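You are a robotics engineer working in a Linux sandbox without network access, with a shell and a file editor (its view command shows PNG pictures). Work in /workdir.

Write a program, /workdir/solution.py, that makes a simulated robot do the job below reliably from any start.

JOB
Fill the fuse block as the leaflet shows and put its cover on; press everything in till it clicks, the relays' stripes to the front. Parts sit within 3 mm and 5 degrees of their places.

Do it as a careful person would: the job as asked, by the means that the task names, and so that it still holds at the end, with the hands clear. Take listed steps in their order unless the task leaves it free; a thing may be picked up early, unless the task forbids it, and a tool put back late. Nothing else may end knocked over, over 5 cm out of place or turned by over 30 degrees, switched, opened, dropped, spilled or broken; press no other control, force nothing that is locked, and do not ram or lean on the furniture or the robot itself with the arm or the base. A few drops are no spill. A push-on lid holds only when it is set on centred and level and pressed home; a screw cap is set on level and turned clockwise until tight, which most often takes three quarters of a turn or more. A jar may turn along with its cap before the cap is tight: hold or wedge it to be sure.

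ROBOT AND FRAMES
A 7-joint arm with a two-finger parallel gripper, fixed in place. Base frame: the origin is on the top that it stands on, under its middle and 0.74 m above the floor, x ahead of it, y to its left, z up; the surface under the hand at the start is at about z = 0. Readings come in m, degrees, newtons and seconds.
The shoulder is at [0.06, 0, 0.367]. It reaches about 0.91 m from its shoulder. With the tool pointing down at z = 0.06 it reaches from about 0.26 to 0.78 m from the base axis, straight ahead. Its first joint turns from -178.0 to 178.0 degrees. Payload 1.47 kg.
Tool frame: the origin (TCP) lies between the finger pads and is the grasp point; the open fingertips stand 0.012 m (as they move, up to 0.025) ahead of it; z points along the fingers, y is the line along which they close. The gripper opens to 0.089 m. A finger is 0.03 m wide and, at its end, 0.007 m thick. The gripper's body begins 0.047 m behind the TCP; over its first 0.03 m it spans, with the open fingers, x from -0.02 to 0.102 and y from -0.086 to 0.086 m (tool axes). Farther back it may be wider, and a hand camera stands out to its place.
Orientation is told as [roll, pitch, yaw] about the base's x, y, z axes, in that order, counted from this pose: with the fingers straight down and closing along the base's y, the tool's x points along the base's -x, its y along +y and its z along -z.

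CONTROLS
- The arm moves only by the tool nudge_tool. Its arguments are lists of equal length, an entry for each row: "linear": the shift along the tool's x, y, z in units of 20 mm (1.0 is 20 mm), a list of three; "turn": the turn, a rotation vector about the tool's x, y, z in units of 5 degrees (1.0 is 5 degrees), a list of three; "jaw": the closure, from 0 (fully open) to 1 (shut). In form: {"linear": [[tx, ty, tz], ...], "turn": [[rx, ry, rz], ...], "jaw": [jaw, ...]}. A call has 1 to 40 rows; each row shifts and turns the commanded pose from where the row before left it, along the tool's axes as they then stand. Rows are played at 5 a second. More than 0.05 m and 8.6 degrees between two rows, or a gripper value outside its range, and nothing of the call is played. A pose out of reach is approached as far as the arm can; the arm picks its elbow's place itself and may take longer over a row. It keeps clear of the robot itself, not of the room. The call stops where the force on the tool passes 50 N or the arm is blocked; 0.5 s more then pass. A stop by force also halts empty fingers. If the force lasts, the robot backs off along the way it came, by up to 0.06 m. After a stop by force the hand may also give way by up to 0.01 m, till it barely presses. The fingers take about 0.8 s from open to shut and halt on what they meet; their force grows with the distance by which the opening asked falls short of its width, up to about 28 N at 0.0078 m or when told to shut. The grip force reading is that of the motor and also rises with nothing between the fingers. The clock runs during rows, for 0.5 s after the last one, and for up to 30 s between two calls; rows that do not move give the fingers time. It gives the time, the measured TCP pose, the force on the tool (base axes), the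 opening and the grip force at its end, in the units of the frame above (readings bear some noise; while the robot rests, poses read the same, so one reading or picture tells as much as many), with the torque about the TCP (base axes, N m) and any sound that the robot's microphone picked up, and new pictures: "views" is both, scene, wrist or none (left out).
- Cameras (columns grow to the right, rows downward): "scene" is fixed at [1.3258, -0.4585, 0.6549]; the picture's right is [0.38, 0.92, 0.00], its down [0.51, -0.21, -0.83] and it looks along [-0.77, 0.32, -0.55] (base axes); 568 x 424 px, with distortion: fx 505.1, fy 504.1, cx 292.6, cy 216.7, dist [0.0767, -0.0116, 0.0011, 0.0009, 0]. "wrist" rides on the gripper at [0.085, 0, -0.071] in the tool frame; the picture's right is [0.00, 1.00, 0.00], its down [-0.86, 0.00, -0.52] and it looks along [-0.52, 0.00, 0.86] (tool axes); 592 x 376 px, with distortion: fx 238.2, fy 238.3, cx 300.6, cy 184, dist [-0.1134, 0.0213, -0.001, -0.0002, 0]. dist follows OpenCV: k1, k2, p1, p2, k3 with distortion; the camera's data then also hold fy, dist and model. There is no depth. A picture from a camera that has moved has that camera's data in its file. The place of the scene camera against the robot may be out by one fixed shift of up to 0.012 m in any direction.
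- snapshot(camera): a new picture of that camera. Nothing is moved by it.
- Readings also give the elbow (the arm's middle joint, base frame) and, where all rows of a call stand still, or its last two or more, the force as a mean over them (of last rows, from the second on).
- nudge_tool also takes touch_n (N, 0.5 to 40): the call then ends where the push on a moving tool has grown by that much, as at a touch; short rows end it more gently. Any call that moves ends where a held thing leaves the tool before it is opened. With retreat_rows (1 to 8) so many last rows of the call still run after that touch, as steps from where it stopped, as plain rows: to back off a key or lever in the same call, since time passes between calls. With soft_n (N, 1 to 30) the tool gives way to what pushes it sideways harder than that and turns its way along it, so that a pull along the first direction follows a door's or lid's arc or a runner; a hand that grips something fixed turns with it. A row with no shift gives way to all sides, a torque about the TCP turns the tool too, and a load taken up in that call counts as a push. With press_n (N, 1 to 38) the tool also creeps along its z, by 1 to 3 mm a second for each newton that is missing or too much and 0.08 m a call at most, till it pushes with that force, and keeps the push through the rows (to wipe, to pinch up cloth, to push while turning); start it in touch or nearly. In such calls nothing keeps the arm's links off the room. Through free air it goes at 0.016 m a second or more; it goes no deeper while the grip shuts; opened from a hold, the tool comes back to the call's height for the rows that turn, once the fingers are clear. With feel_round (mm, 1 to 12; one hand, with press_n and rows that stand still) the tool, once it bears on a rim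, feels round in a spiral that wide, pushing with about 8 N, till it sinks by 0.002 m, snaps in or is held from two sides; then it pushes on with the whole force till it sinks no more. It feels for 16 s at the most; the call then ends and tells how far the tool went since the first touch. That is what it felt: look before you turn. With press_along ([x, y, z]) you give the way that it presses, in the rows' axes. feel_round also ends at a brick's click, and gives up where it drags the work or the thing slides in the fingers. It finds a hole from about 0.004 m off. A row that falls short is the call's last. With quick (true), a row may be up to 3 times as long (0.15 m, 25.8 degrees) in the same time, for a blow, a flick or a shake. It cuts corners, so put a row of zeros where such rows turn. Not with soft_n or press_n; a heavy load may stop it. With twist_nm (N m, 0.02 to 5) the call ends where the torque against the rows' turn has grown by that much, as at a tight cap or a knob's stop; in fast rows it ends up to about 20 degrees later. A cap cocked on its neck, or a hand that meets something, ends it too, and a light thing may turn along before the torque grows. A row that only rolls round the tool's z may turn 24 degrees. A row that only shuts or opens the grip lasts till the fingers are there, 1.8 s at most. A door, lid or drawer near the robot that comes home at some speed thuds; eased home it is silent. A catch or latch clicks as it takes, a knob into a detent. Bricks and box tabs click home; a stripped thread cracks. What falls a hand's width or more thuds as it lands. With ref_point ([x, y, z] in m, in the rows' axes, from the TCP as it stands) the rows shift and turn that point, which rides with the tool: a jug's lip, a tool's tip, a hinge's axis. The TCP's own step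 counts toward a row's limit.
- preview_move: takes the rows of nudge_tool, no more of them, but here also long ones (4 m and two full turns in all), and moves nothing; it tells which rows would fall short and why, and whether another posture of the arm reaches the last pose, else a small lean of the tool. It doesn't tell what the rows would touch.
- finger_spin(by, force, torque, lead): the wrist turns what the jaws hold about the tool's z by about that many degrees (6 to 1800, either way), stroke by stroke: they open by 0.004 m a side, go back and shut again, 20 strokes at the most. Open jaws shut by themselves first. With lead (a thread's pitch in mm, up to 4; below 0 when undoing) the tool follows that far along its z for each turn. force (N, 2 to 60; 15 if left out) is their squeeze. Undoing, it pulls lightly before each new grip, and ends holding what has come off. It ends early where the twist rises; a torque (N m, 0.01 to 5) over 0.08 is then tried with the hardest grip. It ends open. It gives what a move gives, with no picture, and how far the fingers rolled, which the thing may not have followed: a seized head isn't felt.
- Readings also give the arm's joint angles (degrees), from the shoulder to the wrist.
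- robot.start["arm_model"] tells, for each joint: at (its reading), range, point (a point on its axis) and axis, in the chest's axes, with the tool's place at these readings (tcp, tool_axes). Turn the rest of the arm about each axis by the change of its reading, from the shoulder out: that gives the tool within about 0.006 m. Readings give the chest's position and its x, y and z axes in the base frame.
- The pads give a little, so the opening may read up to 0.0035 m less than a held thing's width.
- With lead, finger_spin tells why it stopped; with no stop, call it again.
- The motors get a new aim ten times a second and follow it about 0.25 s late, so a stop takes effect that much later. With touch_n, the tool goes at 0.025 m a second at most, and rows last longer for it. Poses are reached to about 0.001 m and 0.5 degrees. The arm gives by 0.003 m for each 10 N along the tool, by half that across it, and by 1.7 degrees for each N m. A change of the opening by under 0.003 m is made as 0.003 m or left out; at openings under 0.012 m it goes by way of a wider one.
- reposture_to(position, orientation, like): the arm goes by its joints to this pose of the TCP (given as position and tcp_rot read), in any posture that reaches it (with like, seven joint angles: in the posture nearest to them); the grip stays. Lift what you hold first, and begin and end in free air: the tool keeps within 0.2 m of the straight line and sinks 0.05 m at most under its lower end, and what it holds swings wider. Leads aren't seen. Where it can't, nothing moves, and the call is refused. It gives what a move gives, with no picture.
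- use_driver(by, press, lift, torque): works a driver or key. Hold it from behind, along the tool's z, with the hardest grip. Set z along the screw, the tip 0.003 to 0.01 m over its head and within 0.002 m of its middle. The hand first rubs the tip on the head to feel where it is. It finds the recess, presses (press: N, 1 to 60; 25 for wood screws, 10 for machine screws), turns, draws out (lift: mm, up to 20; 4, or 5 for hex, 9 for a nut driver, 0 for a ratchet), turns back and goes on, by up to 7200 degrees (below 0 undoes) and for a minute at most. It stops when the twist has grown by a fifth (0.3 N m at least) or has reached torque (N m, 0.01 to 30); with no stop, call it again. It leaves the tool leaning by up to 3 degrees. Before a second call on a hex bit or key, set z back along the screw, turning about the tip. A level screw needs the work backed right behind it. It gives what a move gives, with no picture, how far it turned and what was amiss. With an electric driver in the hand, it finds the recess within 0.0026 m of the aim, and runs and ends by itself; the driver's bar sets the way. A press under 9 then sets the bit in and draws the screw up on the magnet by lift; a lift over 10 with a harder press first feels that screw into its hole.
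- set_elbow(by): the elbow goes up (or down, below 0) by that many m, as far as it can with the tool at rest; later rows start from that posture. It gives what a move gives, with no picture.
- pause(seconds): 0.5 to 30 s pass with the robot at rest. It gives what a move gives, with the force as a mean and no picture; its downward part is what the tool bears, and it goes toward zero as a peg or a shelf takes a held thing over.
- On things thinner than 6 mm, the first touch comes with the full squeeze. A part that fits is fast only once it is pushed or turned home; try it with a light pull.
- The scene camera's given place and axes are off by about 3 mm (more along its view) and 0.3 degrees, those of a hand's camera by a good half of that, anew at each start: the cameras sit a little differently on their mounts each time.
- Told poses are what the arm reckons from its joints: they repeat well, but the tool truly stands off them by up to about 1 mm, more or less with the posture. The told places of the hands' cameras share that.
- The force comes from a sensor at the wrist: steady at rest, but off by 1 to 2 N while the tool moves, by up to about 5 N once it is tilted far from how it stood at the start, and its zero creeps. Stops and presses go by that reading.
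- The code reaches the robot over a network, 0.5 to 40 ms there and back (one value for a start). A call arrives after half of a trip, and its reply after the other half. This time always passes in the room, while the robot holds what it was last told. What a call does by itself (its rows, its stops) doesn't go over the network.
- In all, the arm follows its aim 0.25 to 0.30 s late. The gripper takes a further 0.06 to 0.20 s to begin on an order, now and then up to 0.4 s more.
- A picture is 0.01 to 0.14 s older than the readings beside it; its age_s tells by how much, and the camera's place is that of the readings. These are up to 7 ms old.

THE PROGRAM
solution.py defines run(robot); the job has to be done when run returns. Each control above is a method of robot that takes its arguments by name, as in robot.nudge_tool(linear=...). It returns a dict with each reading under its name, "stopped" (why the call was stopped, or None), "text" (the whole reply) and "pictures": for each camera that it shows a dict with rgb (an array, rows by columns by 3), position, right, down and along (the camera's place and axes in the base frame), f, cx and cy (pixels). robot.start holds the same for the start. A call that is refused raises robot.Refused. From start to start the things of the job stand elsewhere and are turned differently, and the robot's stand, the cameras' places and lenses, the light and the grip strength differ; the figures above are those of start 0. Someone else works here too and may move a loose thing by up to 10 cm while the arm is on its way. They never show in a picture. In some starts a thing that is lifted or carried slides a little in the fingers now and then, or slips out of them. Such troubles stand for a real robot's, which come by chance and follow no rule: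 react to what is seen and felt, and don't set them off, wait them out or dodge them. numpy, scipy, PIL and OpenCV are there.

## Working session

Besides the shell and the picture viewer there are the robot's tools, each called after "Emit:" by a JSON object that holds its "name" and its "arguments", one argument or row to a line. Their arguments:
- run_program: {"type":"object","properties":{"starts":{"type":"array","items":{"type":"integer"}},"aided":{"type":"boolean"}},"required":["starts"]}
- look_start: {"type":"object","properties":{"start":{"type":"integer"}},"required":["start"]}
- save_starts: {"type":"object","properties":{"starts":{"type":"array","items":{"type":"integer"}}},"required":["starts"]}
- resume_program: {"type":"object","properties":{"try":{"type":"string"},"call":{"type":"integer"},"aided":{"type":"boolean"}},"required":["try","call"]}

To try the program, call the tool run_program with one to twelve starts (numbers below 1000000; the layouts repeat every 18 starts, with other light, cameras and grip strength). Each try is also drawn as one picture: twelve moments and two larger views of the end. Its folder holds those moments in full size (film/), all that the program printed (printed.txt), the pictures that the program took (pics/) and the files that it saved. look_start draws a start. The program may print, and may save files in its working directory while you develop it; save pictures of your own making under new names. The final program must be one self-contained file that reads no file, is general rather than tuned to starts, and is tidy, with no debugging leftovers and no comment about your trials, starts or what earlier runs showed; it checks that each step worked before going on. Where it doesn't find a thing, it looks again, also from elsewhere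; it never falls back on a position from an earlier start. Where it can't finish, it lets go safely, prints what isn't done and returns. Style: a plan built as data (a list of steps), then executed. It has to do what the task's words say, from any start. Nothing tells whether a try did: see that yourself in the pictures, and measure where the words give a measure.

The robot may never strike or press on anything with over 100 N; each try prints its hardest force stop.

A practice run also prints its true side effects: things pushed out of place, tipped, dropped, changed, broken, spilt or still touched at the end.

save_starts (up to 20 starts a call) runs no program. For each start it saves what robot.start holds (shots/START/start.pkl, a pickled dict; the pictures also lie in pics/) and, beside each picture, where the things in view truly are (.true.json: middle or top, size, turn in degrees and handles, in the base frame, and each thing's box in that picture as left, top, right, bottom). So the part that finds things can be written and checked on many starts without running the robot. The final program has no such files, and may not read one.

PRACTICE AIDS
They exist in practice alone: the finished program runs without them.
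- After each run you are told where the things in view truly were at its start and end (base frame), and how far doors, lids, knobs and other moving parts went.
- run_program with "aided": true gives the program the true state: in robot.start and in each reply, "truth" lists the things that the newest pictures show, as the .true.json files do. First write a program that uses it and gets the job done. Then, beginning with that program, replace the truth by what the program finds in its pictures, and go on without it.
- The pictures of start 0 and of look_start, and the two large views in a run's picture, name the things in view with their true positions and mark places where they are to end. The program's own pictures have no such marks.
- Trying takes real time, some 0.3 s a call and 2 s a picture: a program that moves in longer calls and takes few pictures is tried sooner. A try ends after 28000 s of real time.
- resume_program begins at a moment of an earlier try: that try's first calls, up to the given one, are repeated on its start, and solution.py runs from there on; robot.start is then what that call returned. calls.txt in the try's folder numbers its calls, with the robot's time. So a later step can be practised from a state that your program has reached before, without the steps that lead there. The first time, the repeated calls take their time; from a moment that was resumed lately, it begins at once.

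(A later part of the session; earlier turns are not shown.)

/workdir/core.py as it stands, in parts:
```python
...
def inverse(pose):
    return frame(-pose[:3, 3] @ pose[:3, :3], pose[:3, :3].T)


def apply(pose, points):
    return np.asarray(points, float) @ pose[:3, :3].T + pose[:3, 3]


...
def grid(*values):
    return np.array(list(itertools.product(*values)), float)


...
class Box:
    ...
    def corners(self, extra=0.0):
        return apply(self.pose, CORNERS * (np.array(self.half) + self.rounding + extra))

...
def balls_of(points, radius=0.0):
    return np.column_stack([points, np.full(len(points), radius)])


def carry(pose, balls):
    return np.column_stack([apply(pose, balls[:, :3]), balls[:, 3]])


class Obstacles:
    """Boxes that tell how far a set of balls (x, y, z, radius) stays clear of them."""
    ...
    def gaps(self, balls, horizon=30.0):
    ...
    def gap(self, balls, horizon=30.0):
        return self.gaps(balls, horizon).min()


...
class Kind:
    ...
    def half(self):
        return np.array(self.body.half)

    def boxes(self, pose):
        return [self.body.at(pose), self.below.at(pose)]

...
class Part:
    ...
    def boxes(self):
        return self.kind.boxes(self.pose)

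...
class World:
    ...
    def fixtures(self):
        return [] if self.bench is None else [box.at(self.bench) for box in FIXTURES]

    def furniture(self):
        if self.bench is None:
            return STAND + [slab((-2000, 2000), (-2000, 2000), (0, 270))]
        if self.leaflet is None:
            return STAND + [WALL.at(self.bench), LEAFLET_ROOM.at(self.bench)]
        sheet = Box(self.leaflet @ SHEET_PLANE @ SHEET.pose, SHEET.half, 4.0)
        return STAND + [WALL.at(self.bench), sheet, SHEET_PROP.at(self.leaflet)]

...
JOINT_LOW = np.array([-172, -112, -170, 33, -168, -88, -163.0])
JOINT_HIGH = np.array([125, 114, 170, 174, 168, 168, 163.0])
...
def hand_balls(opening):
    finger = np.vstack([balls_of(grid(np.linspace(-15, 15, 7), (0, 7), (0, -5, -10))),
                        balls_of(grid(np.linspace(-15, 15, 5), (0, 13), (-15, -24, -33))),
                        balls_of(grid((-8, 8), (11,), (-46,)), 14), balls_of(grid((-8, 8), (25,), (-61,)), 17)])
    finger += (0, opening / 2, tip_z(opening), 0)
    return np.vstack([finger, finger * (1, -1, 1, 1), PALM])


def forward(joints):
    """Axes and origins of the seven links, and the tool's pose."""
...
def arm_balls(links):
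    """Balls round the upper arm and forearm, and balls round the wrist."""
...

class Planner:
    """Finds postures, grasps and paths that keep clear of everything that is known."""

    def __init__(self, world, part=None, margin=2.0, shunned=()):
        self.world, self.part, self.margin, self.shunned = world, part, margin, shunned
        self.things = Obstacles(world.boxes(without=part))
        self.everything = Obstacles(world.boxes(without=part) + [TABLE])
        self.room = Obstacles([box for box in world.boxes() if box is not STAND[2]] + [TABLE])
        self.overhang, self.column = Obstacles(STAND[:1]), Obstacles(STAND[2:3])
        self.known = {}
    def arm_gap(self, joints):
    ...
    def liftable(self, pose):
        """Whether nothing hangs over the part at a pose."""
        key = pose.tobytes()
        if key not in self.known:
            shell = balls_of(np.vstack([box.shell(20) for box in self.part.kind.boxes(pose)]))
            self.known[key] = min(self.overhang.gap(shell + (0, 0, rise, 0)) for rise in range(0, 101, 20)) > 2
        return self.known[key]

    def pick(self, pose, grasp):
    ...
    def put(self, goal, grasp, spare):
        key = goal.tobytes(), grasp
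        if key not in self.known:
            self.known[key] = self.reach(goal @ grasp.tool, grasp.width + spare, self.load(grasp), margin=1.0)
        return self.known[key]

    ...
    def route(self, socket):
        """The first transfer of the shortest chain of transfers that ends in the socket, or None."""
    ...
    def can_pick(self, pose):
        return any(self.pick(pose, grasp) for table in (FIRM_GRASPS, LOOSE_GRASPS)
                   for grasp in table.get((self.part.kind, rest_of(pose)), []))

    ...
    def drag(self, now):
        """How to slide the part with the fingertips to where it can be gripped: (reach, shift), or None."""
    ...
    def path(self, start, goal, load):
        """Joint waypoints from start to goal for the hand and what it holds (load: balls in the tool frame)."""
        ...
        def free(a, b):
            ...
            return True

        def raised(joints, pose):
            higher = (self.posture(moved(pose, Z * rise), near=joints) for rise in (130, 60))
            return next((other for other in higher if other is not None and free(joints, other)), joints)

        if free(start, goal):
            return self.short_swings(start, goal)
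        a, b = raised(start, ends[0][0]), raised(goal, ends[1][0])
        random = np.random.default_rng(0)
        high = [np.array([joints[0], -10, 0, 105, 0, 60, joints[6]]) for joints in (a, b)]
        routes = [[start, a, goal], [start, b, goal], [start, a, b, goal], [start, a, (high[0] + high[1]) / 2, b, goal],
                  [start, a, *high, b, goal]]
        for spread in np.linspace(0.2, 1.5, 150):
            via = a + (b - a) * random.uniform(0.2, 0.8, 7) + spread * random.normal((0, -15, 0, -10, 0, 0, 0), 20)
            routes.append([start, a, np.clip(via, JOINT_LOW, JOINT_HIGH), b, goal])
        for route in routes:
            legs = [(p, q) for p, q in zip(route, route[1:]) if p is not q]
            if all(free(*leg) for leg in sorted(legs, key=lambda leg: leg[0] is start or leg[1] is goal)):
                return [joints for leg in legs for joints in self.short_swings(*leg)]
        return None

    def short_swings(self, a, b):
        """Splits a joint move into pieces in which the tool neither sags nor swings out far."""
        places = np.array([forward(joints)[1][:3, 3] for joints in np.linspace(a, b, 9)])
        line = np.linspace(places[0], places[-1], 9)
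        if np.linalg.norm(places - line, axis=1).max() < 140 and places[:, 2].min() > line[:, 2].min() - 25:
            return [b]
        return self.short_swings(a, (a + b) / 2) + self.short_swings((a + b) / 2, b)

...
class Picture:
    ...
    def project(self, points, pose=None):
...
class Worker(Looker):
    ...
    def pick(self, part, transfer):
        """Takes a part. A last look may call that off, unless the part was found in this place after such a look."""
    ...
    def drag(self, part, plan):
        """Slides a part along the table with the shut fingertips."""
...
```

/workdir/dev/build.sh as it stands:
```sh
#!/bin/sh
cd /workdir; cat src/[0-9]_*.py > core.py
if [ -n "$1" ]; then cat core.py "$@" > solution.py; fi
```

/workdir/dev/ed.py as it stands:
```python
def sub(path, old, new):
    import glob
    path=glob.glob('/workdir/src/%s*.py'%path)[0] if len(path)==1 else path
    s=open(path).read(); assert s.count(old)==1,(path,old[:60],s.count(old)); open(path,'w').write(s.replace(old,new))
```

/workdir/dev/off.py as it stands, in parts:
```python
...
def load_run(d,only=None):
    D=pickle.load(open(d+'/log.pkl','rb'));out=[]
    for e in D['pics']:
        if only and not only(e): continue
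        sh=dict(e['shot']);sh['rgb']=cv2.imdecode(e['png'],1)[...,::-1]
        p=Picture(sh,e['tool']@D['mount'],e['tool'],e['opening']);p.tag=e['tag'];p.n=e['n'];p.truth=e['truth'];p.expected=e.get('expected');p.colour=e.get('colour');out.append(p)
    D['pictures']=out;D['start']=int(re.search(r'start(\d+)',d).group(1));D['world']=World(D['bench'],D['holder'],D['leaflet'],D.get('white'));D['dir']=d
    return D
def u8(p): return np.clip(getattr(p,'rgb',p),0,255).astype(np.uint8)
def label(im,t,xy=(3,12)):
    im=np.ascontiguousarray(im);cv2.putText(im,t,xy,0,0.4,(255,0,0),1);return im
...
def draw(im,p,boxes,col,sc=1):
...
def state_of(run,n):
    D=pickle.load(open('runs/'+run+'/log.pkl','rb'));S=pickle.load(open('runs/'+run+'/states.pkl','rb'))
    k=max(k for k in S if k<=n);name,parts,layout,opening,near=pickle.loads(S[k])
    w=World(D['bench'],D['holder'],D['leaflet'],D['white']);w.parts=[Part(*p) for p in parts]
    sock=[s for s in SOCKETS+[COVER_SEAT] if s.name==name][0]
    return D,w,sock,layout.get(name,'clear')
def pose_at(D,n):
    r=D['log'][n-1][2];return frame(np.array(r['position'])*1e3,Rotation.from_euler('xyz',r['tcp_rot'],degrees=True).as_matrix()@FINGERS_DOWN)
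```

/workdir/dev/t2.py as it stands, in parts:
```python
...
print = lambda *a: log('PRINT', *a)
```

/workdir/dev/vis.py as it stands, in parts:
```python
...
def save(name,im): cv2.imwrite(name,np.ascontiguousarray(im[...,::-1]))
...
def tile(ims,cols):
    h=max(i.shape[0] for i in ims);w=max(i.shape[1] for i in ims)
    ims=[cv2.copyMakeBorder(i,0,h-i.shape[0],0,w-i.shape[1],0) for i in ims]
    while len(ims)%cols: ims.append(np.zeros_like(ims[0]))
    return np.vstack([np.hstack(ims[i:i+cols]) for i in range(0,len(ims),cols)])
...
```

View /workdir/runs/017_start21/film.png

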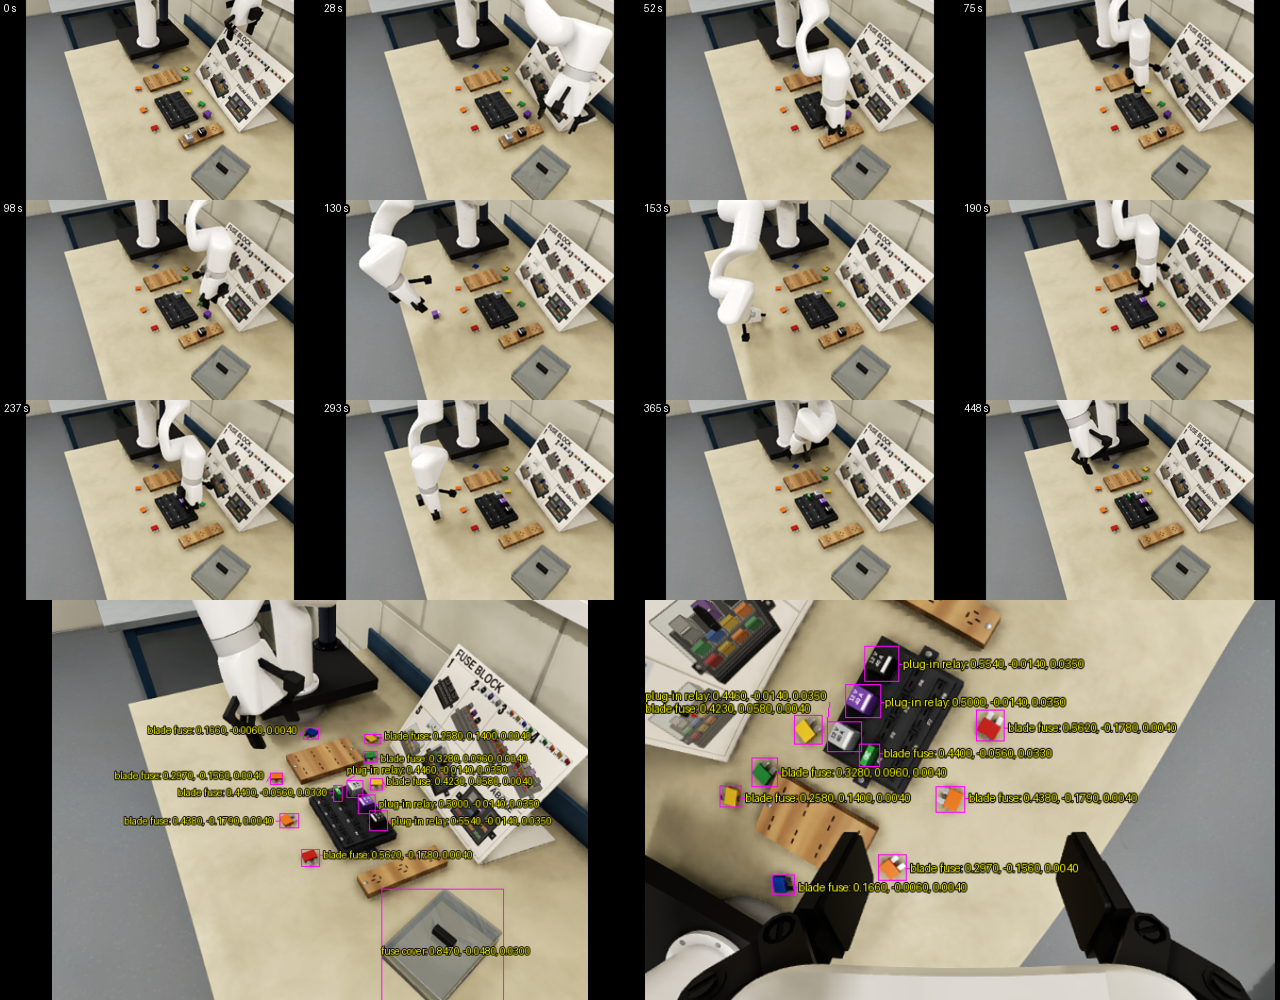

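```bash
cd /workdir; awk '{n=substr($1,2)+0} n>=385 && n<=530' runs/017_start24/out.txt | grep -v sink | cut -c1-200; echo; awk '{n=substr($1,2)+0} n>=595 && n<=640' runs/017_start18/out.txt | cut -c1-250; echo;  awk '{n=substr($1,2)+0} n>=195 && n<=250' runs/017_start19/out.txt | cut -c1-200
```

```text
#387   press 53.9/1 53.9/4 53.8/10 53.7/14 53.7/19 53.5/22 53.0/24 52.5/28 48.7/23* 49.1/1
#388 fit F3 DONE t=666
#392 inspect True orange lying [ 15.1 139.2   4.5] err 
#397   there True clar 0.79 share 0.97
#399 pick w29/29.0 lean -55 final True goal standing d [ 0.   0.4 -0.1]
#399 PRINT Trying again: the arm found no way.
#402 REFUSED reposture_to it found no way there; nothing moved
#403 REFUSED reposture_to it found no way there; nothing moved
#406 REFUSED reposture_to it found no way there; nothing moved
#411   down True z 6.6 F [-0.4  0.1  0.7]
#417 inspect True orange lying [ -98.8 -200.6    4.5] err 
#422   there True clar 0.77 share 0.98
#424 pick w29/29.0 lean -55 final True goal standing d [ 0.   0.3 -0.1]
#424 PRINT Trying again: the arm found no way.
#429   down True z 4.4 F [-0.1 -0.1  0.6]
#435 inspect True orange lying [ -99.4 -200.1    4.5] err 
#440   there True clar 0.76 share 0.97
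#442 pick w29/29.0 lean -55 final True goal standing d [0.  0.4 0.3]
#442 PRINT Trying again: the arm found no way.
#445 REFUSED reposture_to it found no way there; nothing moved
#446 REFUSED reposture_to it found no way there; nothing moved
#449 REFUSED reposture_to it found no way there; nothing moved
#454   down True z 4.6 F [0.2 0.2 0.1]
#460 inspect True orange lying [ -99.9 -200.2    4.5] err 
#465   there True clar 0.79 share 0.94
#467 pick w29/29.0 lean -55 final True goal standing d [ 0.   0.5 -0.5]
#467 PRINT Trying again: the arm found no way.
#470 REFUSED reposture_to it found no way there; nothing moved
#471 REFUSED reposture_to it found no way there; nothing moved
#474 REFUSED reposture_to it found no way there; nothing moved
#479   down True z 8.3 F [-0.6  0.1  1. ]
#485 inspect True orange lying [ -99.3 -199.7    4.5] err 
#490   there True clar 0.73 share 0.94
#492 pick w29/29.0 lean -62 final True goal standing d [ 0.  -0.5  0.8]
#492 PRINT Trying again: the arm found no way.
#497   down True z 6.1 F [0.  0.2 0.8]
#503 inspect True orange lying [-100.1 -199.7    4.5] err 
#508   there True clar 0.78 share 0.99
#510 pick w29/29.0 lean -48 final True goal standing d [0.  0.8 0. ]
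#510 PRINT Trying again: the arm found no way.
#513 REFUSED reposture_to it found no way there; nothing moved
#515 REFUSED reposture_to it found no way there; nothing moved
#520   down True z 4.5 F [0.1 0.2 0.6]
#526 inspect True orange lying [ -99.8 -200.8    4.5] err 

#598   press 54.9/0 54.8/3 54.7/7 54.7/10 54.7/14 54.3/16 54.1/17 53.8/20 53.3/23 53.1/25 52.8/28 52.5/31 48.9/2* 48.7/0
#599 fit F8 DONE t=987
#602 inspect True clear standing [375.6  85.   50.5] err 
#606   there True clar 0.53 share -1.00
#608 pick w14/14.0 lean 30 final True goal standing d [ 0.  -0.3 -0.4]
#609 swing off 2.1646206493614386 the held thing left the tool; the commanded pose is now the measured one [ -13.5   62.8   28.4   50.1  -37.2   43.4 -159. ] [-12.6, 62.4, 26.4, 49.7, -35.0, 43.0, -159.7]
#609 PRINT Trying again: the arm was stopped: the held thing left the tool; the commanded pose is now the measured one.
#621 inspect True clear standing [419.   62.8  50.5] err 
#627 drag [336.9 111.5  50.5]
#630 inspect True clear standing [345.9 112.3  50.5] err 
#634   there True clar 0.50 share -1.00
#636 pick w14/14.0 lean 30 final True goal standing d [0.  0.1 0.4]
#638 REFUSED reposture_to it found no way there; nothing moved
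#639 REFUSED reposture_to it found no way there; nothing moved

#195 inspect True blue lying [113.   55.9   4.4] err 
#202 drag [112.2  85.9   4.4]
#206 inspect True blue lying [112.4  85.8   4.4] err 
#211 PRINT Trying again: the hand met something on its way down.
#216 inspect True blue lying [112.5  85.6   4.4] err 
#221 PRINT Trying again: the hand met something on its way down.
#226 inspect True blue lying [112.4  85.8   4.4] err 
#231   there True clar 0.77 share 0.64
#233 pick w29/29.1 lean 20 final False goal lying d [ 0.   0.1 -0.2]
#237   down True z 4.6 F [0.  0.3 0.1]
#243 inspect True blue lying [-160.7 -200.6    4.4] err 
#248   there True clar 0.80 share 0.98
#250 pick w29/29.1 lean -55 final True goal standing d [ 0.   0.1 -0.1]
```

```bash
cd /workdir; cat dev/calls.py; python dev/calls.py 017_start19 206 233 200; python dev/calls.py 017_start18 604 612 200
```

```text
# usage: calls.py run a b : calls with pose in the bench frame
from off import *
D=pickle.load(open('runs/'+sys.argv[1]+'/log.pkl','rb'));B=inverse(D['bench'])
for i in range(int(sys.argv[2])-1,int(sys.argv[3])):
    n,k,r=D['log'][i]
    if r is None: print(i+1,n,'refused');continue
    if 'position' not in r: print(i+1,n);continue
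    ax=B[:3,:3]@Rotation.from_euler('xyz',r['tcp_rot'],degrees=True).as_matrix()@FINGERS_DOWN
    print(i+1,n[:5],k.get('touch_n',''),'t%.0f'%r['t'],apply(B,np.array(r['position'])*1e3),'hd%.1f ln%.1f rl%.1f'%(heading_of(np.cross(ax[:,1],Z)),np.degrees(np.arcsin(-ax[2,0])),np.degrees(ax[2,1])),'F',B[:3,:3]@r['ft_force'],'w%.1f'%(r['gripper_width']*1e3),str(r['stopped'] or '')[:int(sys.argv[4]) if len(sys.argv)>4 else 30],r.get('heard') or '')
206 snapshot
207 nudge  t352 [148.9 120.1  97.2] hd44.8 ln-23.1 rl0.0 F [-0.  -0.4  0.2] w36.3  
208 repos  t354 [148.9 120.3 227.8] hd44.9 ln-22.9 rl0.2 F [ 0.1 -0.1 -0.1] w36.3  
209 repos  t360 [101.9  96.6 105.2] hd134.6 ln-48.0 rl0.0 F [-0.1 -0.2  0.1] w36.3  
210 nudge 6 t365 [101.7  96.8  31.7] hd134.7 ln-48.0 rl0.1 F [-0.1 -0.4 -0.2] w36.3 stopped in row 21: the force on the tool changed by as much as was asked; the commanded pose now lies on the row's line, as far along as the tool got 
211 nudge  t366 [101.6  97.2 106.1] hd134.7 ln-47.9 rl0.0 F [ 0.   0.  -0.2] w36.3  
212 nudge  t367 [101.7  97.3 105.9] hd134.7 ln-48.0 rl0.0 F [ 0.   0.  -0.2] w36.3  
213 repos  t368 [101.7  97.  236.3] hd134.7 ln-47.7 rl0.0 F [ 0.1 -0.1  0.4] w36.3  
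214 repos  t370 [63.6 74.1 97.4] hd-165.1 ln-23.2 rl0.1 F [ 0.2 -0.4 -0.1] w36.3  
215 nudge  t372 [63.7 74.2 97.4] hd-165.2 ln-23.2 rl0.1 F [ 0.3 -0.3 -0.1] w88.8  
216 snapshot
217 nudge  t374 [63.7 74.2 97.4] hd-165.2 ln-23.2 rl0.1 F [ 0.2 -0.4  0. ] w36.3  
218 repos  t375 [ 63.6  73.8 156.9] hd-165.1 ln-23.1 rl-0.0 F [ 0.1 -0.4 -0.1] w36.3  
219 repos  t379 [108.6  89.1 106.5] hd-45.6 ln20.2 rl0.1 F [ 0.2 -0.4  0.2] w36.3  
220 nudge 6 t383 [109.1  88.3  37.2] hd-45.7 ln20.2 rl0.1 F [-0.1 -0.5  0.6] w36.3 stopped in row 20: the force on the tool changed by as much as was asked; the commanded pose now lies on the row's line, as far along as the tool got 
221 nudge  t385 [108.4  88.8 106.3] hd-45.7 ln20.2 rl0.2 F [-0.  -0.6 -0.3] w36.3  
222 nudge  t386 [108.4  88.9 106.2] hd-45.7 ln20.2 rl0.2 F [-0.  -0.7 -0.3] w36.3  
223 repos  t387 [109.1  88.4 236.8] hd-45.8 ln20.1 rl0.1 F [0.2 0.2 0. ] w36.3  
224 repos  t390 [148.5 119.8  97.5] hd44.8 ln-22.8 rl0.1 F [ 0.3 -0.4  0.2] w36.3  
225 nudge  t392 [148.5 119.7  97.5] hd44.8 ln-22.8 rl0.1 F [ 0.3 -0.4  0.3] w88.8  
226 snapshot
227 nudge  t394 [148.5 119.7  97.5] hd44.8 ln-22.8 rl0.1 F [ 0.3 -0.4  0.3] w36.0  
228 repos  t396 [149.  120.2 227.6] hd44.6 ln-23.0 rl0.2 F [-0.  -0.6  0.1] w36.0  
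229 repos  t399 [104.1  94.5 106.4] hd-45.6 ln19.9 rl0.0 F [0.5 0.1 0. ] w36.0  
230 nudge 6 t404 [103.2  95.9  31. ] hd-45.6 ln19.7 rl-0.2 F [-0.3  2.1  2.7] w36.0  
231 snapshot
232 nudge  t405 [104.3  94.2  30.1] hd-45.7 ln20.2 rl-0.3 F [ 0.1 -0.4  0.6] w29.1  
233 nudge  t407 [104.1  95.1 106.2] hd-45.7 ln20.1 rl-0.3 F [ 0.1 -0.3 -0.1] w29.1  
604 repos  t996 [376.1  85.5 112.6] hd-6.3 ln30.1 rl0.1 F [ 0.1 -0.4 -0.7] w26.9  
605 nudge 6 t999 [376.1  84.9  72.2] hd-6.3 ln30.1 rl0.1 F [ 0.2 -0.4 -0.5] w26.9  
606 snapshot
607 nudge  t1001 [376.2  84.6  72.7] hd-6.4 ln30.1 rl0.1 F [ 0.9 -0.1 -0.1] w14.0  
608 nudge  t1002 [376.2  84.5 112.7] hd-6.4 ln30.1 rl0.1 F [ 0.2 -0.2 -1.9] w14.0  
609 repos  t1004 [377.4  84.9 245.9] hd-6.4 ln30.4 rl0.1 F [-0.  -0.4 -0.3] w0.0 the held thing left the tool; the commanded pose is now the measured one thud
610 nudge  t1004 [377.3  84.9 245.5] hd-6.4 ln30.3 rl0.1 F [-0.  -0.4 -0.4] w0.0 stopped in row 1: the held thing left the tool; the commanded pose is now the measured one 
611 repos  t1007 [332.1  60.8 158.2] hd-150.4 ln-23.2 rl0.0 F [-0.  -0.4 -0.3] w0.0  
612 nudge  t1009 [332.2  61.3 158.7] hd-150.4 ln-23.1 rl0.0 F [-0.  -0.6 -0.3] w88.8  
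```

```bash
cd /workdir; cat > dev/h4.py <<'E'
# usage: h4.py run n,n.. : whole pictures with the world's boxes drawn
from off import *
ns=list(map(int,sys.argv[2].split(',')));D=load_run('runs/'+sys.argv[1],lambda e:e['n'] in ns);ims=[]
for p in D['pictures']:
    _,w,sock,col=state_of(sys.argv[1],p.n+(int(sys.argv[3]) if len(sys.argv)>3 else 0))
    im=u8(255*(p.rgb/255)**0.8)
    for q in w.parts:
        if np.linalg.norm(q.place-p.eye)<500 and (q.place-p.eye)@p.pose[:3,2]>50: draw(im,p,q.boxes(),(255,0,255))
    ims.append(label(im,'#%d %s'%(p.n,p.tag)))
vis.save('v/a.png',vis.tile(ims,2))
E
python dev/h4.py 017_start19 206,216,226,231
```

```text
(no output)
```

View /workdir/v/a.png

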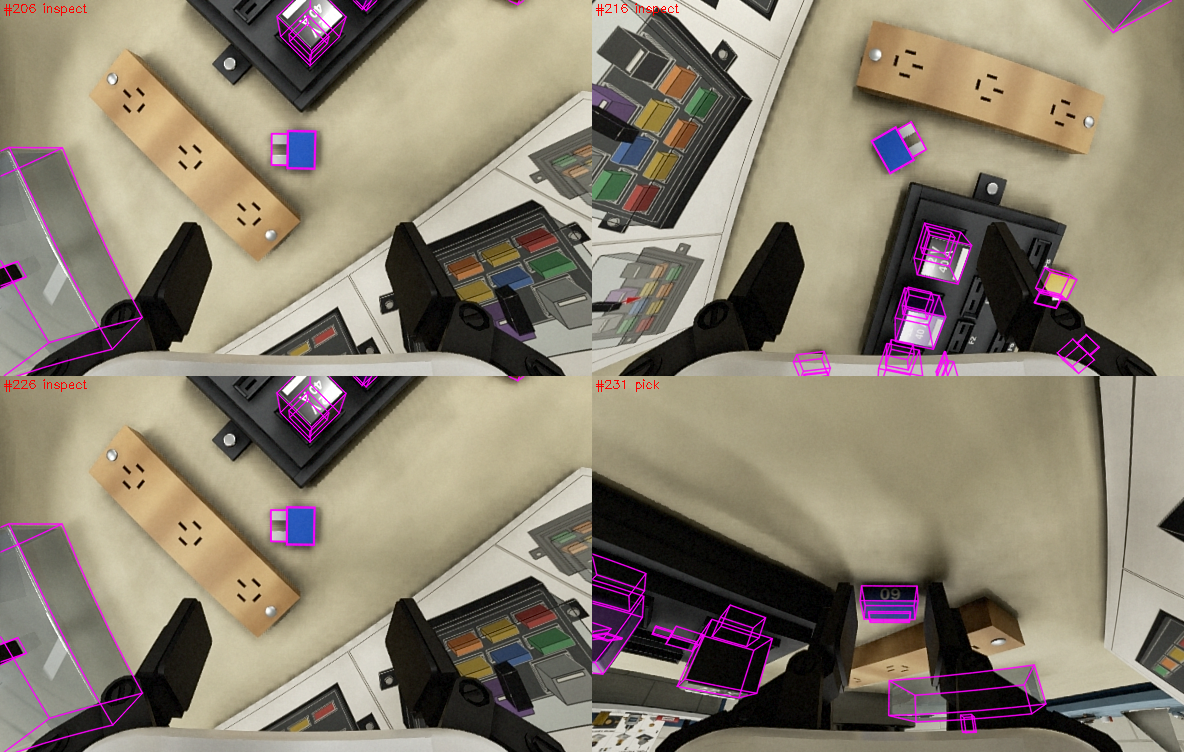

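```bash
cd /workdir; cat > dev/q2.py <<'E'
from off import *
run=sys.argv[1]
for n in map(int,sys.argv[2].split(',')):
    D,w,sock,col=state_of(run,n)
    pose=pose_at(D,n);op=D['log'][n-1][2]['gripper_width']*1e3
    hb=hand_balls(op);placed=carry(pose,hb);B=inverse(w.bench)
    named=[('fix%d'%i,b) for i,b in enumerate(w.fixtures())]+[('furn%d'%i,b) for i,b in enumerate(w.furniture())]+[(p.colour,b) for p in w.parts for b in p.boxes()]
    res=[]
    links,_=forward(np.array(D['log'][n-1][2]['joint angles']));ab=np.vstack(arm_balls(links))
    for name,b in named:
        g=Obstacles([b]).gaps(placed);i=g.argmin();res.append((g[i],name,hb[i],b))
        g=Obstacles([b]).gaps(ab);i=g.argmin();res.append((g[i],name+' arm%d'%i,ab[i],b))
    print(n,op)
    for g,name,ball,b in sorted(res,key=lambda r:r[0])[:5]:
        c=apply(inverse(pose),b.corners());print('  %.1f'%g,name,ball)
    for name,b in named:
        if name=='black' and b.half[2]>10: print(apply(inverse(pose),b.corners())[1::2])
E
python dev/q2.py 017_start19 210,220,230
```

```text
210 36.3
  3.5 blue [-10.   18.1  24.7   0. ]
  4.5 fix0 [-5.  25.1 24.7  0. ]
  9.6 fix1 [ 7.5 31.1  9.7  0. ]
  13.7 blue [-5.  18.1 24.7  0. ]
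  14.1 fix7 [ 15.  -25.1  24.7   0. ]
[[ 22.3  96.5  -6.9]
 [  9.   76.8 -21.7]
 [ 35.5  76.6   7.7]
 [ 22.2  56.9  -7.1]]
220 36.3
  3.1 blue [15.  18.1 24.7  0. ]
  3.8 fix0 [  5.  -25.1  24.7   0. ]
  7.9 black [ -8.  -43.1 -36.3  17. ]
  8.1 fix1 [  0.  -31.1   9.7   0. ]
  8.1 fix7 [-15.   25.1  24.7   0. ]
[[ -4.8 -95.8 -15.3]
 [ 14.  -76.2 -22.1]
 [-23.1 -75.7  -8.5]
 [ -4.3 -56.2 -15.4]]
230 36.0
  3.0 blue [  0.  -18.   24.8   0. ]
  4.9 fix0 [ -5.  -25.   24.8   0. ]
  7.4 black [ -8.  -43.  -36.2  17. ]
  9.7 blue [-15.  -18.   24.8   0. ]
  9.8 fix1 [ -7.5 -31.    9.8   0. ]
[[-15.4 -96.9 -17.5]
 [  3.4 -77.3 -24.3]
 [-33.8 -76.9 -11. ]
 [-15.  -57.3 -17.8]]
```

```bash
cd /workdir; cat > dev/h5.py <<'E'
from off import *
D=load_run('runs/017_start19',lambda e:e['n'] in (206,216,231));ims=[]
w=D['world']
for p in D['pictures']:
    im=cv2.resize(u8(255*(p.rgb/255)**0.5),None,fx=4,fy=4,interpolation=cv2.INTER_CUBIC)
    b=draw(im.copy(),p,w.fixtures(),(255,0,255),4)
    c=(p.project(apply(w.bench,(91,65,10)))*4)
    cut=lambda b:cv2.getRectSubPix(b,(520,400),tuple(c))
    ims+= [cut(im),cut(b)]
vis.save('v/a.png',vis.tile(ims,2))
E
python dev/h5.py
```

```text
(no output)
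```

View /workdir/v/a.png

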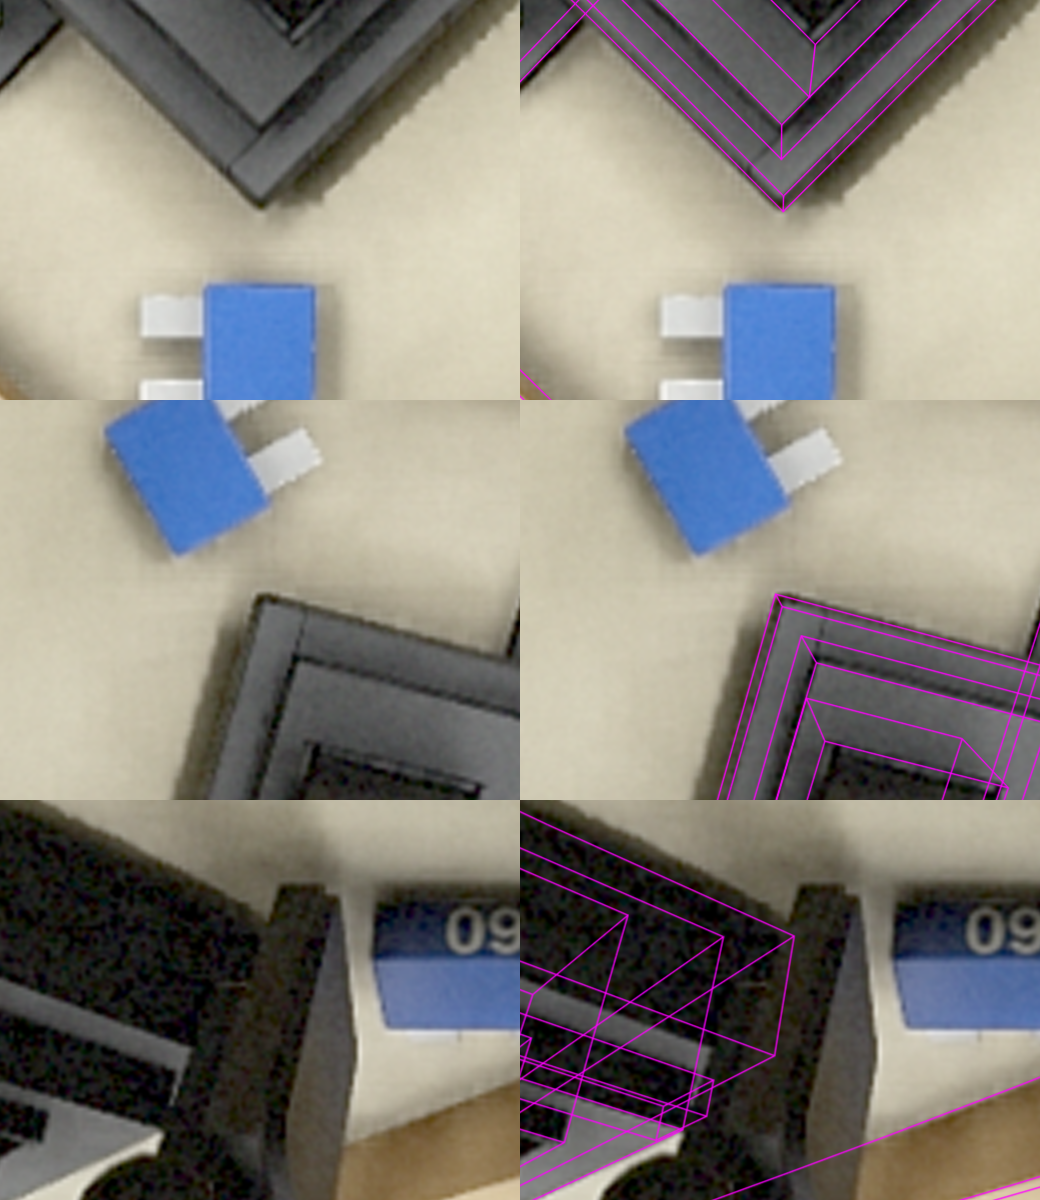

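```bash
cd /workdir; cat > dev/q3.py <<'E'
from off import *
for n in (424,442,399):
    D,w,sock,col=state_of('017_start24',n)
    part=min([p for p in w.parts if p.colour==col and not p.seated],key=lambda p:np.linalg.norm(p.place-pose_at(D,n-1)[:3,3]))
    P=Planner(w,part,2);t=P.route(sock)
    print(n,part.place,t.final,'pick',t.pick.joints,'put',t.put.joints,t.put.cost, t.put.hover[:3,3]-t.put.pose[:3,3],t.put.hover[:3,2])
    print('now',D['log'][n-1][2]['joint angles'])
    load=np.vstack([hand_balls(29),P.load(t.grasp)])
    for j in (t.pick.joints,t.put.joints):
        pose=forward(j)[1];b=carry(pose,load);print('  arm',P.arm_gap(j),'hand',P.everything.gap(b),'low',(b[:,2]-b[:,3]).min())
    t0=time.time();print(P.path(t.pick.joints,t.put.joints,load),time.time()-t0)
E
python dev/q3.py; awk '{n=substr($1,2)+0} n>=526 && n<=560' runs/017_start24/out.txt | cut -c1-200;  awk '{n=substr($1,2)+0} n>=305 && n<=350' runs/017_start24/out.txt | cut -c1-200
```

```text
424 [449.7 -49.5   4.5] True pick [ -43.5   46.9   21.2  100.9   15.2   80.9 -151. ] put [   8.2   28.9  -11.8  161.1   71.4  -31.1 -161. ] 0.6927810292824651 [ 0.   0.  28.9] [-0.  -0.6 -0.8]
now [-44.8, 46.5, 22.4, 102.2, 15.0, 79.9, -150.5]
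  arm 30.0 hand 30.0 low 76.19104915272324
  arm 30.0 hand 13.100000000000035 low 49.12298517006106
None 1.579038381576538
442 [449.7 -49.5   4.5] True pick [ -43.5   46.9   21.2  100.9   15.2   80.9 -151. ] put [   8.2   28.9  -11.8  161.1   71.4  -31.1 -161. ] 0.6927810292824651 [ 0.   0.  28.9] [-0.  -0.6 -0.8]
now [-44.5, 47.6, 22.5, 100.2, 13.8, 81.4, -150.4]
  arm 30.0 hand 30.0 low 76.19104915272324
  arm 30.0 hand 13.100000000000035 low 49.12298517006106
None 1.548732042312622
399 [ 335.8 -389.2    4.5] True pick [-33.5  59.6  -8.2  72.6 -22.6  95.  151. ] put [   8.2   28.9  -11.8  161.1   71.4  -31.1 -161. ] 0.6927810292824651 [ 0.   0.  28.9] [-0.  -0.6 -0.8]
now [-33.2, 58.5, -8.1, 74.9, -23.5, 93.6, 150.9]
  arm 30.0 hand 30.0 low 76.19104915272325
  arm 30.0 hand 13.100000000000035 low 49.12298517006106
None 2.219799757003784
#526 inspect True orange lying [ -99.8 -200.8    4.5] err 
#531   there True clar 0.81 share 0.94
#533 pick w29/29.0 lean -48 final True goal standing d [0.  1.3 0.2]
#537 REFUSED reposture_to it found no way there; nothing moved
#540 REFUSED reposture_to it found no way there; nothing moved
#542 REFUSED reposture_to it found no way there; nothing moved
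#548 sink 4 [0.2 0.1 9.2]
#549 sink 14 4.8
#552 stands_in True
#305 fit F2 DONE t=528
#311 inspect True yellow lying [-111.8   26.1    5.1] LEAN err 
#316   there True clar 0.54 share 0.73
#319 PRINT Trying again: the yellow fuse was not gripped.
#326 inspect True yellow lying [-111.1   44.8    5.3] LEAN err 
#330   there False clar 0.33 share 0.00
#331 PRINT Trying again: the yellow fuse is no longer where it was.
#338 inspect True yellow lying [-111.1   44.5    4. ] LEAN err 
#342   there False clar 0.27 share 0.00
#344 pick w34/34.7 lean 13 final False goal lying d [-0.2 -0.2  0. ]
#348   down True z 7.2 F [-0.2 -0.1  0.6]
```

```bash
cd /workdir/dev; cat ed.py; cat > e8.py <<'E'
from ed import sub
sub('2','''    finger = np.vstack([balls_of(grid(np.linspace(-15, 15, 7), (0, 7), (0, -5, -10))),
                        balls_of(grid(np.linspace(-15, 15, 5), (0, 13), (-15, -24, -33))),
                        balls_of(grid((-8, 8), (11,), (-46,)), 14), balls_of(grid((-8, 8), (25,), (-61,)), 17)])
''','''    blade = np.vstack([grid(np.linspace(-15, 15, 7), (0, 1), (0, -5, -10, -16)),
                       grid(np.linspace(-15, 15, 5), (0, 1), (-24, -33))])
    blade[:, 1] *= 7 - 0.45 * blade[:, 2]
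    finger = np.vstack([balls_of(blade), balls_of(grid((-8, 8), (12,), (-46,)), 15),
                        balls_of(grid((-8, 8), (25,), (-61,)), 17)])
''')
sub('3','''        a, b = raised(start, ends[0][0]), raised(goal, ends[1][0])
        random = np.random.default_rng(0)
        high = [np.array([joints[0], -10, 0, 105, 0, 60, joints[6]]) for joints in (a, b)]
        routes = [[start, a, goal], [start, b, goal], [start, a, b, goal], [start, a, (high[0] + high[1]) / 2, b, goal],
                  [start, a, *high, b, goal]]
        for spread in np.linspace(0.2, 1.5, 150):
            via = a + (b - a) * random.uniform(0.2, 0.8, 7) + spread * random.normal((0, -15, 0, -10, 0, 0, 0), 20)
            routes.append([start, a, np.clip(via, JOINT_LOW, JOINT_HIGH), b, goal])
        for route in routes:
            legs = [(p, q) for p, q in zip(route, route[1:]) if p is not q]
            if all(free(*leg) for leg in sorted(legs, key=lambda leg: leg[0] is start or leg[1] is goal)):
                return [joints for leg in legs for joints in self.short_swings(*leg)]
        return None
''','''        route = join_trees([[start], [start, raised(start, ends[0][0])]], [[goal], [goal, raised(goal, ends[1][0])]], free)
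        if route is None:
            return None
        waypoints, here = [], 0
        while here < len(route) - 1:
            there = next(i for i in range(len(route) - 1, here, -1) if i == here + 1 or free(route[here], route[i]))
            waypoints += self.short_swings(route[here], route[there])
            here = there
        return waypoints
''')
sub('3','''class Planner:
''','''def join_trees(outward, inward, free):
    """Grows two lists of routes through joint space till two of them meet, and gives the whole route or None."""
    random, a, b = np.random.default_rng(0), outward[-1][-1], inward[-1][-1]
    high = [np.array([joints[0], -10, 0, 105, 0, 60, joints[6]]) for joints in (a, b)]
    aims = [a, (high[0] + high[1]) / 2, *high]
    aims += [a + (b - a) * random.uniform(-0.1, 1.1, 7) + spread * random.normal((0, -15, 0, -10, 0, 0, 0), 20)
             for spread in np.linspace(0.3, 2, 500)]

    def nearest(routes, joints):
        return min(routes, key=lambda route: ((route[-1] - joints) ** 2).sum())

    for aim, (growing, other) in itertools.product(aims, ((outward, inward), (inward, outward))):
        route = nearest(growing, aim)
        way = np.clip(aim, JOINT_LOW, JOINT_HIGH) - route[-1]
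        steps = (route[-1] + way * min(share, 1) for share in (1, 40 / (np.abs(way).max() + 1), 12 / (np.abs(way).max() + 1)))
        step = next((joints for joints in steps if free(route[-1], joints)), None)
        if step is not None:
            growing.append(route + [step])
            if free(step, nearest(other, step)[-1]):
                whole = growing[-1] + nearest(other, step)[::-1]
                return whole if growing is outward else whole[::-1]
    return None


class Planner:
''')
E
python e8.py; cd ..; dev/build.sh; python dev/q3.py
```

```text
def sub(path, old, new):
    import glob
    path=glob.glob('/workdir/src/%s*.py'%path)[0] if len(path)==1 else path
    s=open(path).read(); assert s.count(old)==1,(path,old[:60],s.count(old)); open(path,'w').write(s.replace(old,new))
424 [449.7 -49.5   4.5] True pick [ -43.5   47.2   21.1  100.2   15.1   81.3 -151. ] put [   7.1   28.1  -10.7  160.9   73.   -31.5 -163. ] 0.7082926610031182 [ 0.   0.  28.9] [-0.  -0.6 -0.8]
now [-44.8, 46.5, 22.4, 102.2, 15.0, 79.9, -150.5]
  arm 30.0 hand 30.0 low 76.19104915272304
  arm 30.0 hand 13.100000000000149 low 49.12298517006103
[array([ -25.5,    2.1,   37.1,  158.4,   63.7,  -16.6, -163. ]), array([ -31. ,    6.5,   28.9,  165.9,   91.9,  -53. , -158.3]), array([   7.1,   28.1,  -10.7,  160.9,   73. ,  -31.5, -163. ])] 4.737796783447266
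442 [449.7 -49.5   4.5] True pick [ -43.5   47.2   21.1  100.2   15.1   81.3 -151. ] put [   7.1   28.1  -10.7  160.9   73.   -31.5 -163. ] 0.7082926610031182 [ 0.   0.  28.9] [-0.  -0.6 -0.8]
now [-44.5, 47.6, 22.5, 100.2, 13.8, 81.4, -150.4]
  arm 30.0 hand 30.0 low 76.19104915272304
  arm 30.0 hand 13.100000000000149 low 49.12298517006103
[array([ -25.5,    2.1,   37.1,  158.4,   63.7,  -16.6, -163. ]), array([ -31. ,    6.5,   28.9,  165.9,   91.9,  -53. , -158.3]), array([   7.1,   28.1,  -10.7,  160.9,   73. ,  -31.5, -163. ])] 4.7891151905059814
399 [ 335.8 -389.2    4.5] True pick [-33.5  60.1  -8.   71.6 -22.6  95.6 151. ] put [   7.1   28.1  -10.7  160.9   73.   -31.5 -163. ] 0.7082926610031182 [ 0.   0.  28.9] [-0.  -0.6 -0.8]
now [-33.2, 58.5, -8.1, 74.9, -23.5, 93.6, 150.9]
  arm 30.0 hand 30.0 low 76.19104915272321
  arm 30.0 hand 13.100000000000149 low 49.12298517006103
[array([-12., -10.,   0., 105.,   0.,  60.,  -9.]), array([-34.6,  -6. ,  19.6, 134.6,  48.6,   2.2,  68. ]), array([-57.2,  -1.9,  39.2, 164.1,  97.2, -55.6, 144.9]), array([   7.1,   28.1,  -10.7,  160.9,   73. ,  -31.5, -163. ])] 5.454298257827759
```

```bash
cd /workdir; cat > dev/q1.py <<'E'
from off import *
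D,w,sock,col=state_of('017_start21',230)
part=[p for p in w.parts if p.colour==col and not p.seated][0]
w.parts=[p for p in w.parts if not(p.colour=='black' and not p.seated)]
for m in (2,):
    P=Planner(w,part,m)
    print('liftable',P.liftable(part.pose),'can',P.can_pick(part.pose))
    t=time.time();g=P.drag(np.zeros(7));print(g and (g[0].pose[:3,2],g[0].joints,g[0].hover[:3,3]-g[0].pose[:3,3],g[1]),time.time()-t)
    P.liftable=lambda p:True
    print('can',P.can_pick(part.pose))
    t=P.route(sock);print(t and (t.pick.pose[:3,2],t.pick.joints,t.pick.hover[:3,3]-t.pick.pose[:3,3],t.final))
E
python dev/q1.py; python dev/h4.py 017_start21 212,213,214,215,216,217,218,219; (python dev/p2.py 0 1 2 3 4 5 6 7 8 > /tmp/a.txt & python dev/p2.py 9 10 11 12 13 14 15 16 17 > /tmp/b.txt; wait; cat /tmp/a.txt /tmp/b.txt | cut -c1-260)
```

```text
liftable False can False
(array([-0.6,  0. , -0.8]), array([-16.4,   3.3,  15.9, 163.6,  -1.4,  48.3,   1. ]), array([40.2, -0. , 57.3]), array([15.,  0.,  0.])) 0.10552835464477539
can True
(array([-0.6, -0.4, -0.6]), array([ 65. ,  30.1, -37.9, 147.7,  11.9,  59.4, 159. ]), array([45.2, 28.9, 45. ]), False)
0 0 2s F3[-343  124]DRAG[15.  0.] lean35[w34 l35 c1.2/0.1/0.0 ly]
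0 180 2s F3[-341  136]DRAG[15.  0.] lean35[w34 l35 c1.2/0.1/0.0 ly]
1 0 2s F2[113  56]DRAG[ 0. 30.] lean-0w29 l-48 c0.6/1.5/1.0 block[356 -17]DRAG[ 36.2 135.2] lean20
1 180 3s F2[122  47]DRAG[ 0. 15.] lean-0[w34 l-0 c1.0/0.0/0.0 ly] block[356 -17]DRAG[ 36.2 135.2] lean20
2 0 2s block[356 -10]DRAG[ -70.  -121.2] lean-35
2 180 2s block[356 -10]DRAG[ -70.  -121.2] lean-35
3 0 1s F2[-337   49]DRAG[15.  0.] lean35[w29 l-50 c1.0/0.5/0.3 ly]
3 180 2s F2[-331   39]DRAG[15.  0.] lean20
4 0 2s 
4 180 1s 
5 0 2s 
5 180 1s 
6 0 2s 
6 180 2s 
7 0 1s F8[-297  -47]DRAG[-21.2 -21.2] lean35
7 180 1s F8[-293  -35]DRAG[-21.2 -21.2] lean35[w29 l35 c0.4/0.1/0.0 ly]
8 0 1s F5[-337   30]DRAG[15.  0.] lean35 block[ 333 -162]DRAG[-140.    0.] lean-35
8 180 1s F5[-345   20]DRAG[15.  0.] lean35[w34 l20 c1.0/0.3/0.0 ly] block[ 333 -162]DRAG[-140.    0.] lean-35
9 0 1s 
9 180 1s 
10 0 2s 
10 180 2s 
11 0 3s F2[-240  231]DRAG[-13.    7.5] lean-20[w29 l-20 c0.2/0.0/0.1 ly]
11 180 4s F2[-248  241]DRAG[-10.6  10.6] lean-20[w29 l20 c0.3/0.0/0.3 ly]
12 0 1s 
12 180 1s 
13 0 2s block[354  21]DRAG[-30.  52.] lean-35
13 180 2s block[354  21]DRAG[-30.  52.] lean-35
14 0 2s block[345 -15]DRAG[ 36.2 135.2] lean20
14 180 2s block[345 -15]DRAG[ 36.2 135.2] lean20
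15 0 2s F6[-116  -27]DRAG[-18.1 -67.6] lean-0
15 180 2s F6[-110  -16]DRAG[-18.1 -67.6] lean-0[w29 l0 c0.0/0.0/0.0 ly]
16 0 1s block[344  72]DRAG[-52.  30.] lean-35
16 180 1s block[344  72]DRAG[-52.  30.] lean-35
17 0 3s 
17 180 4s 
```

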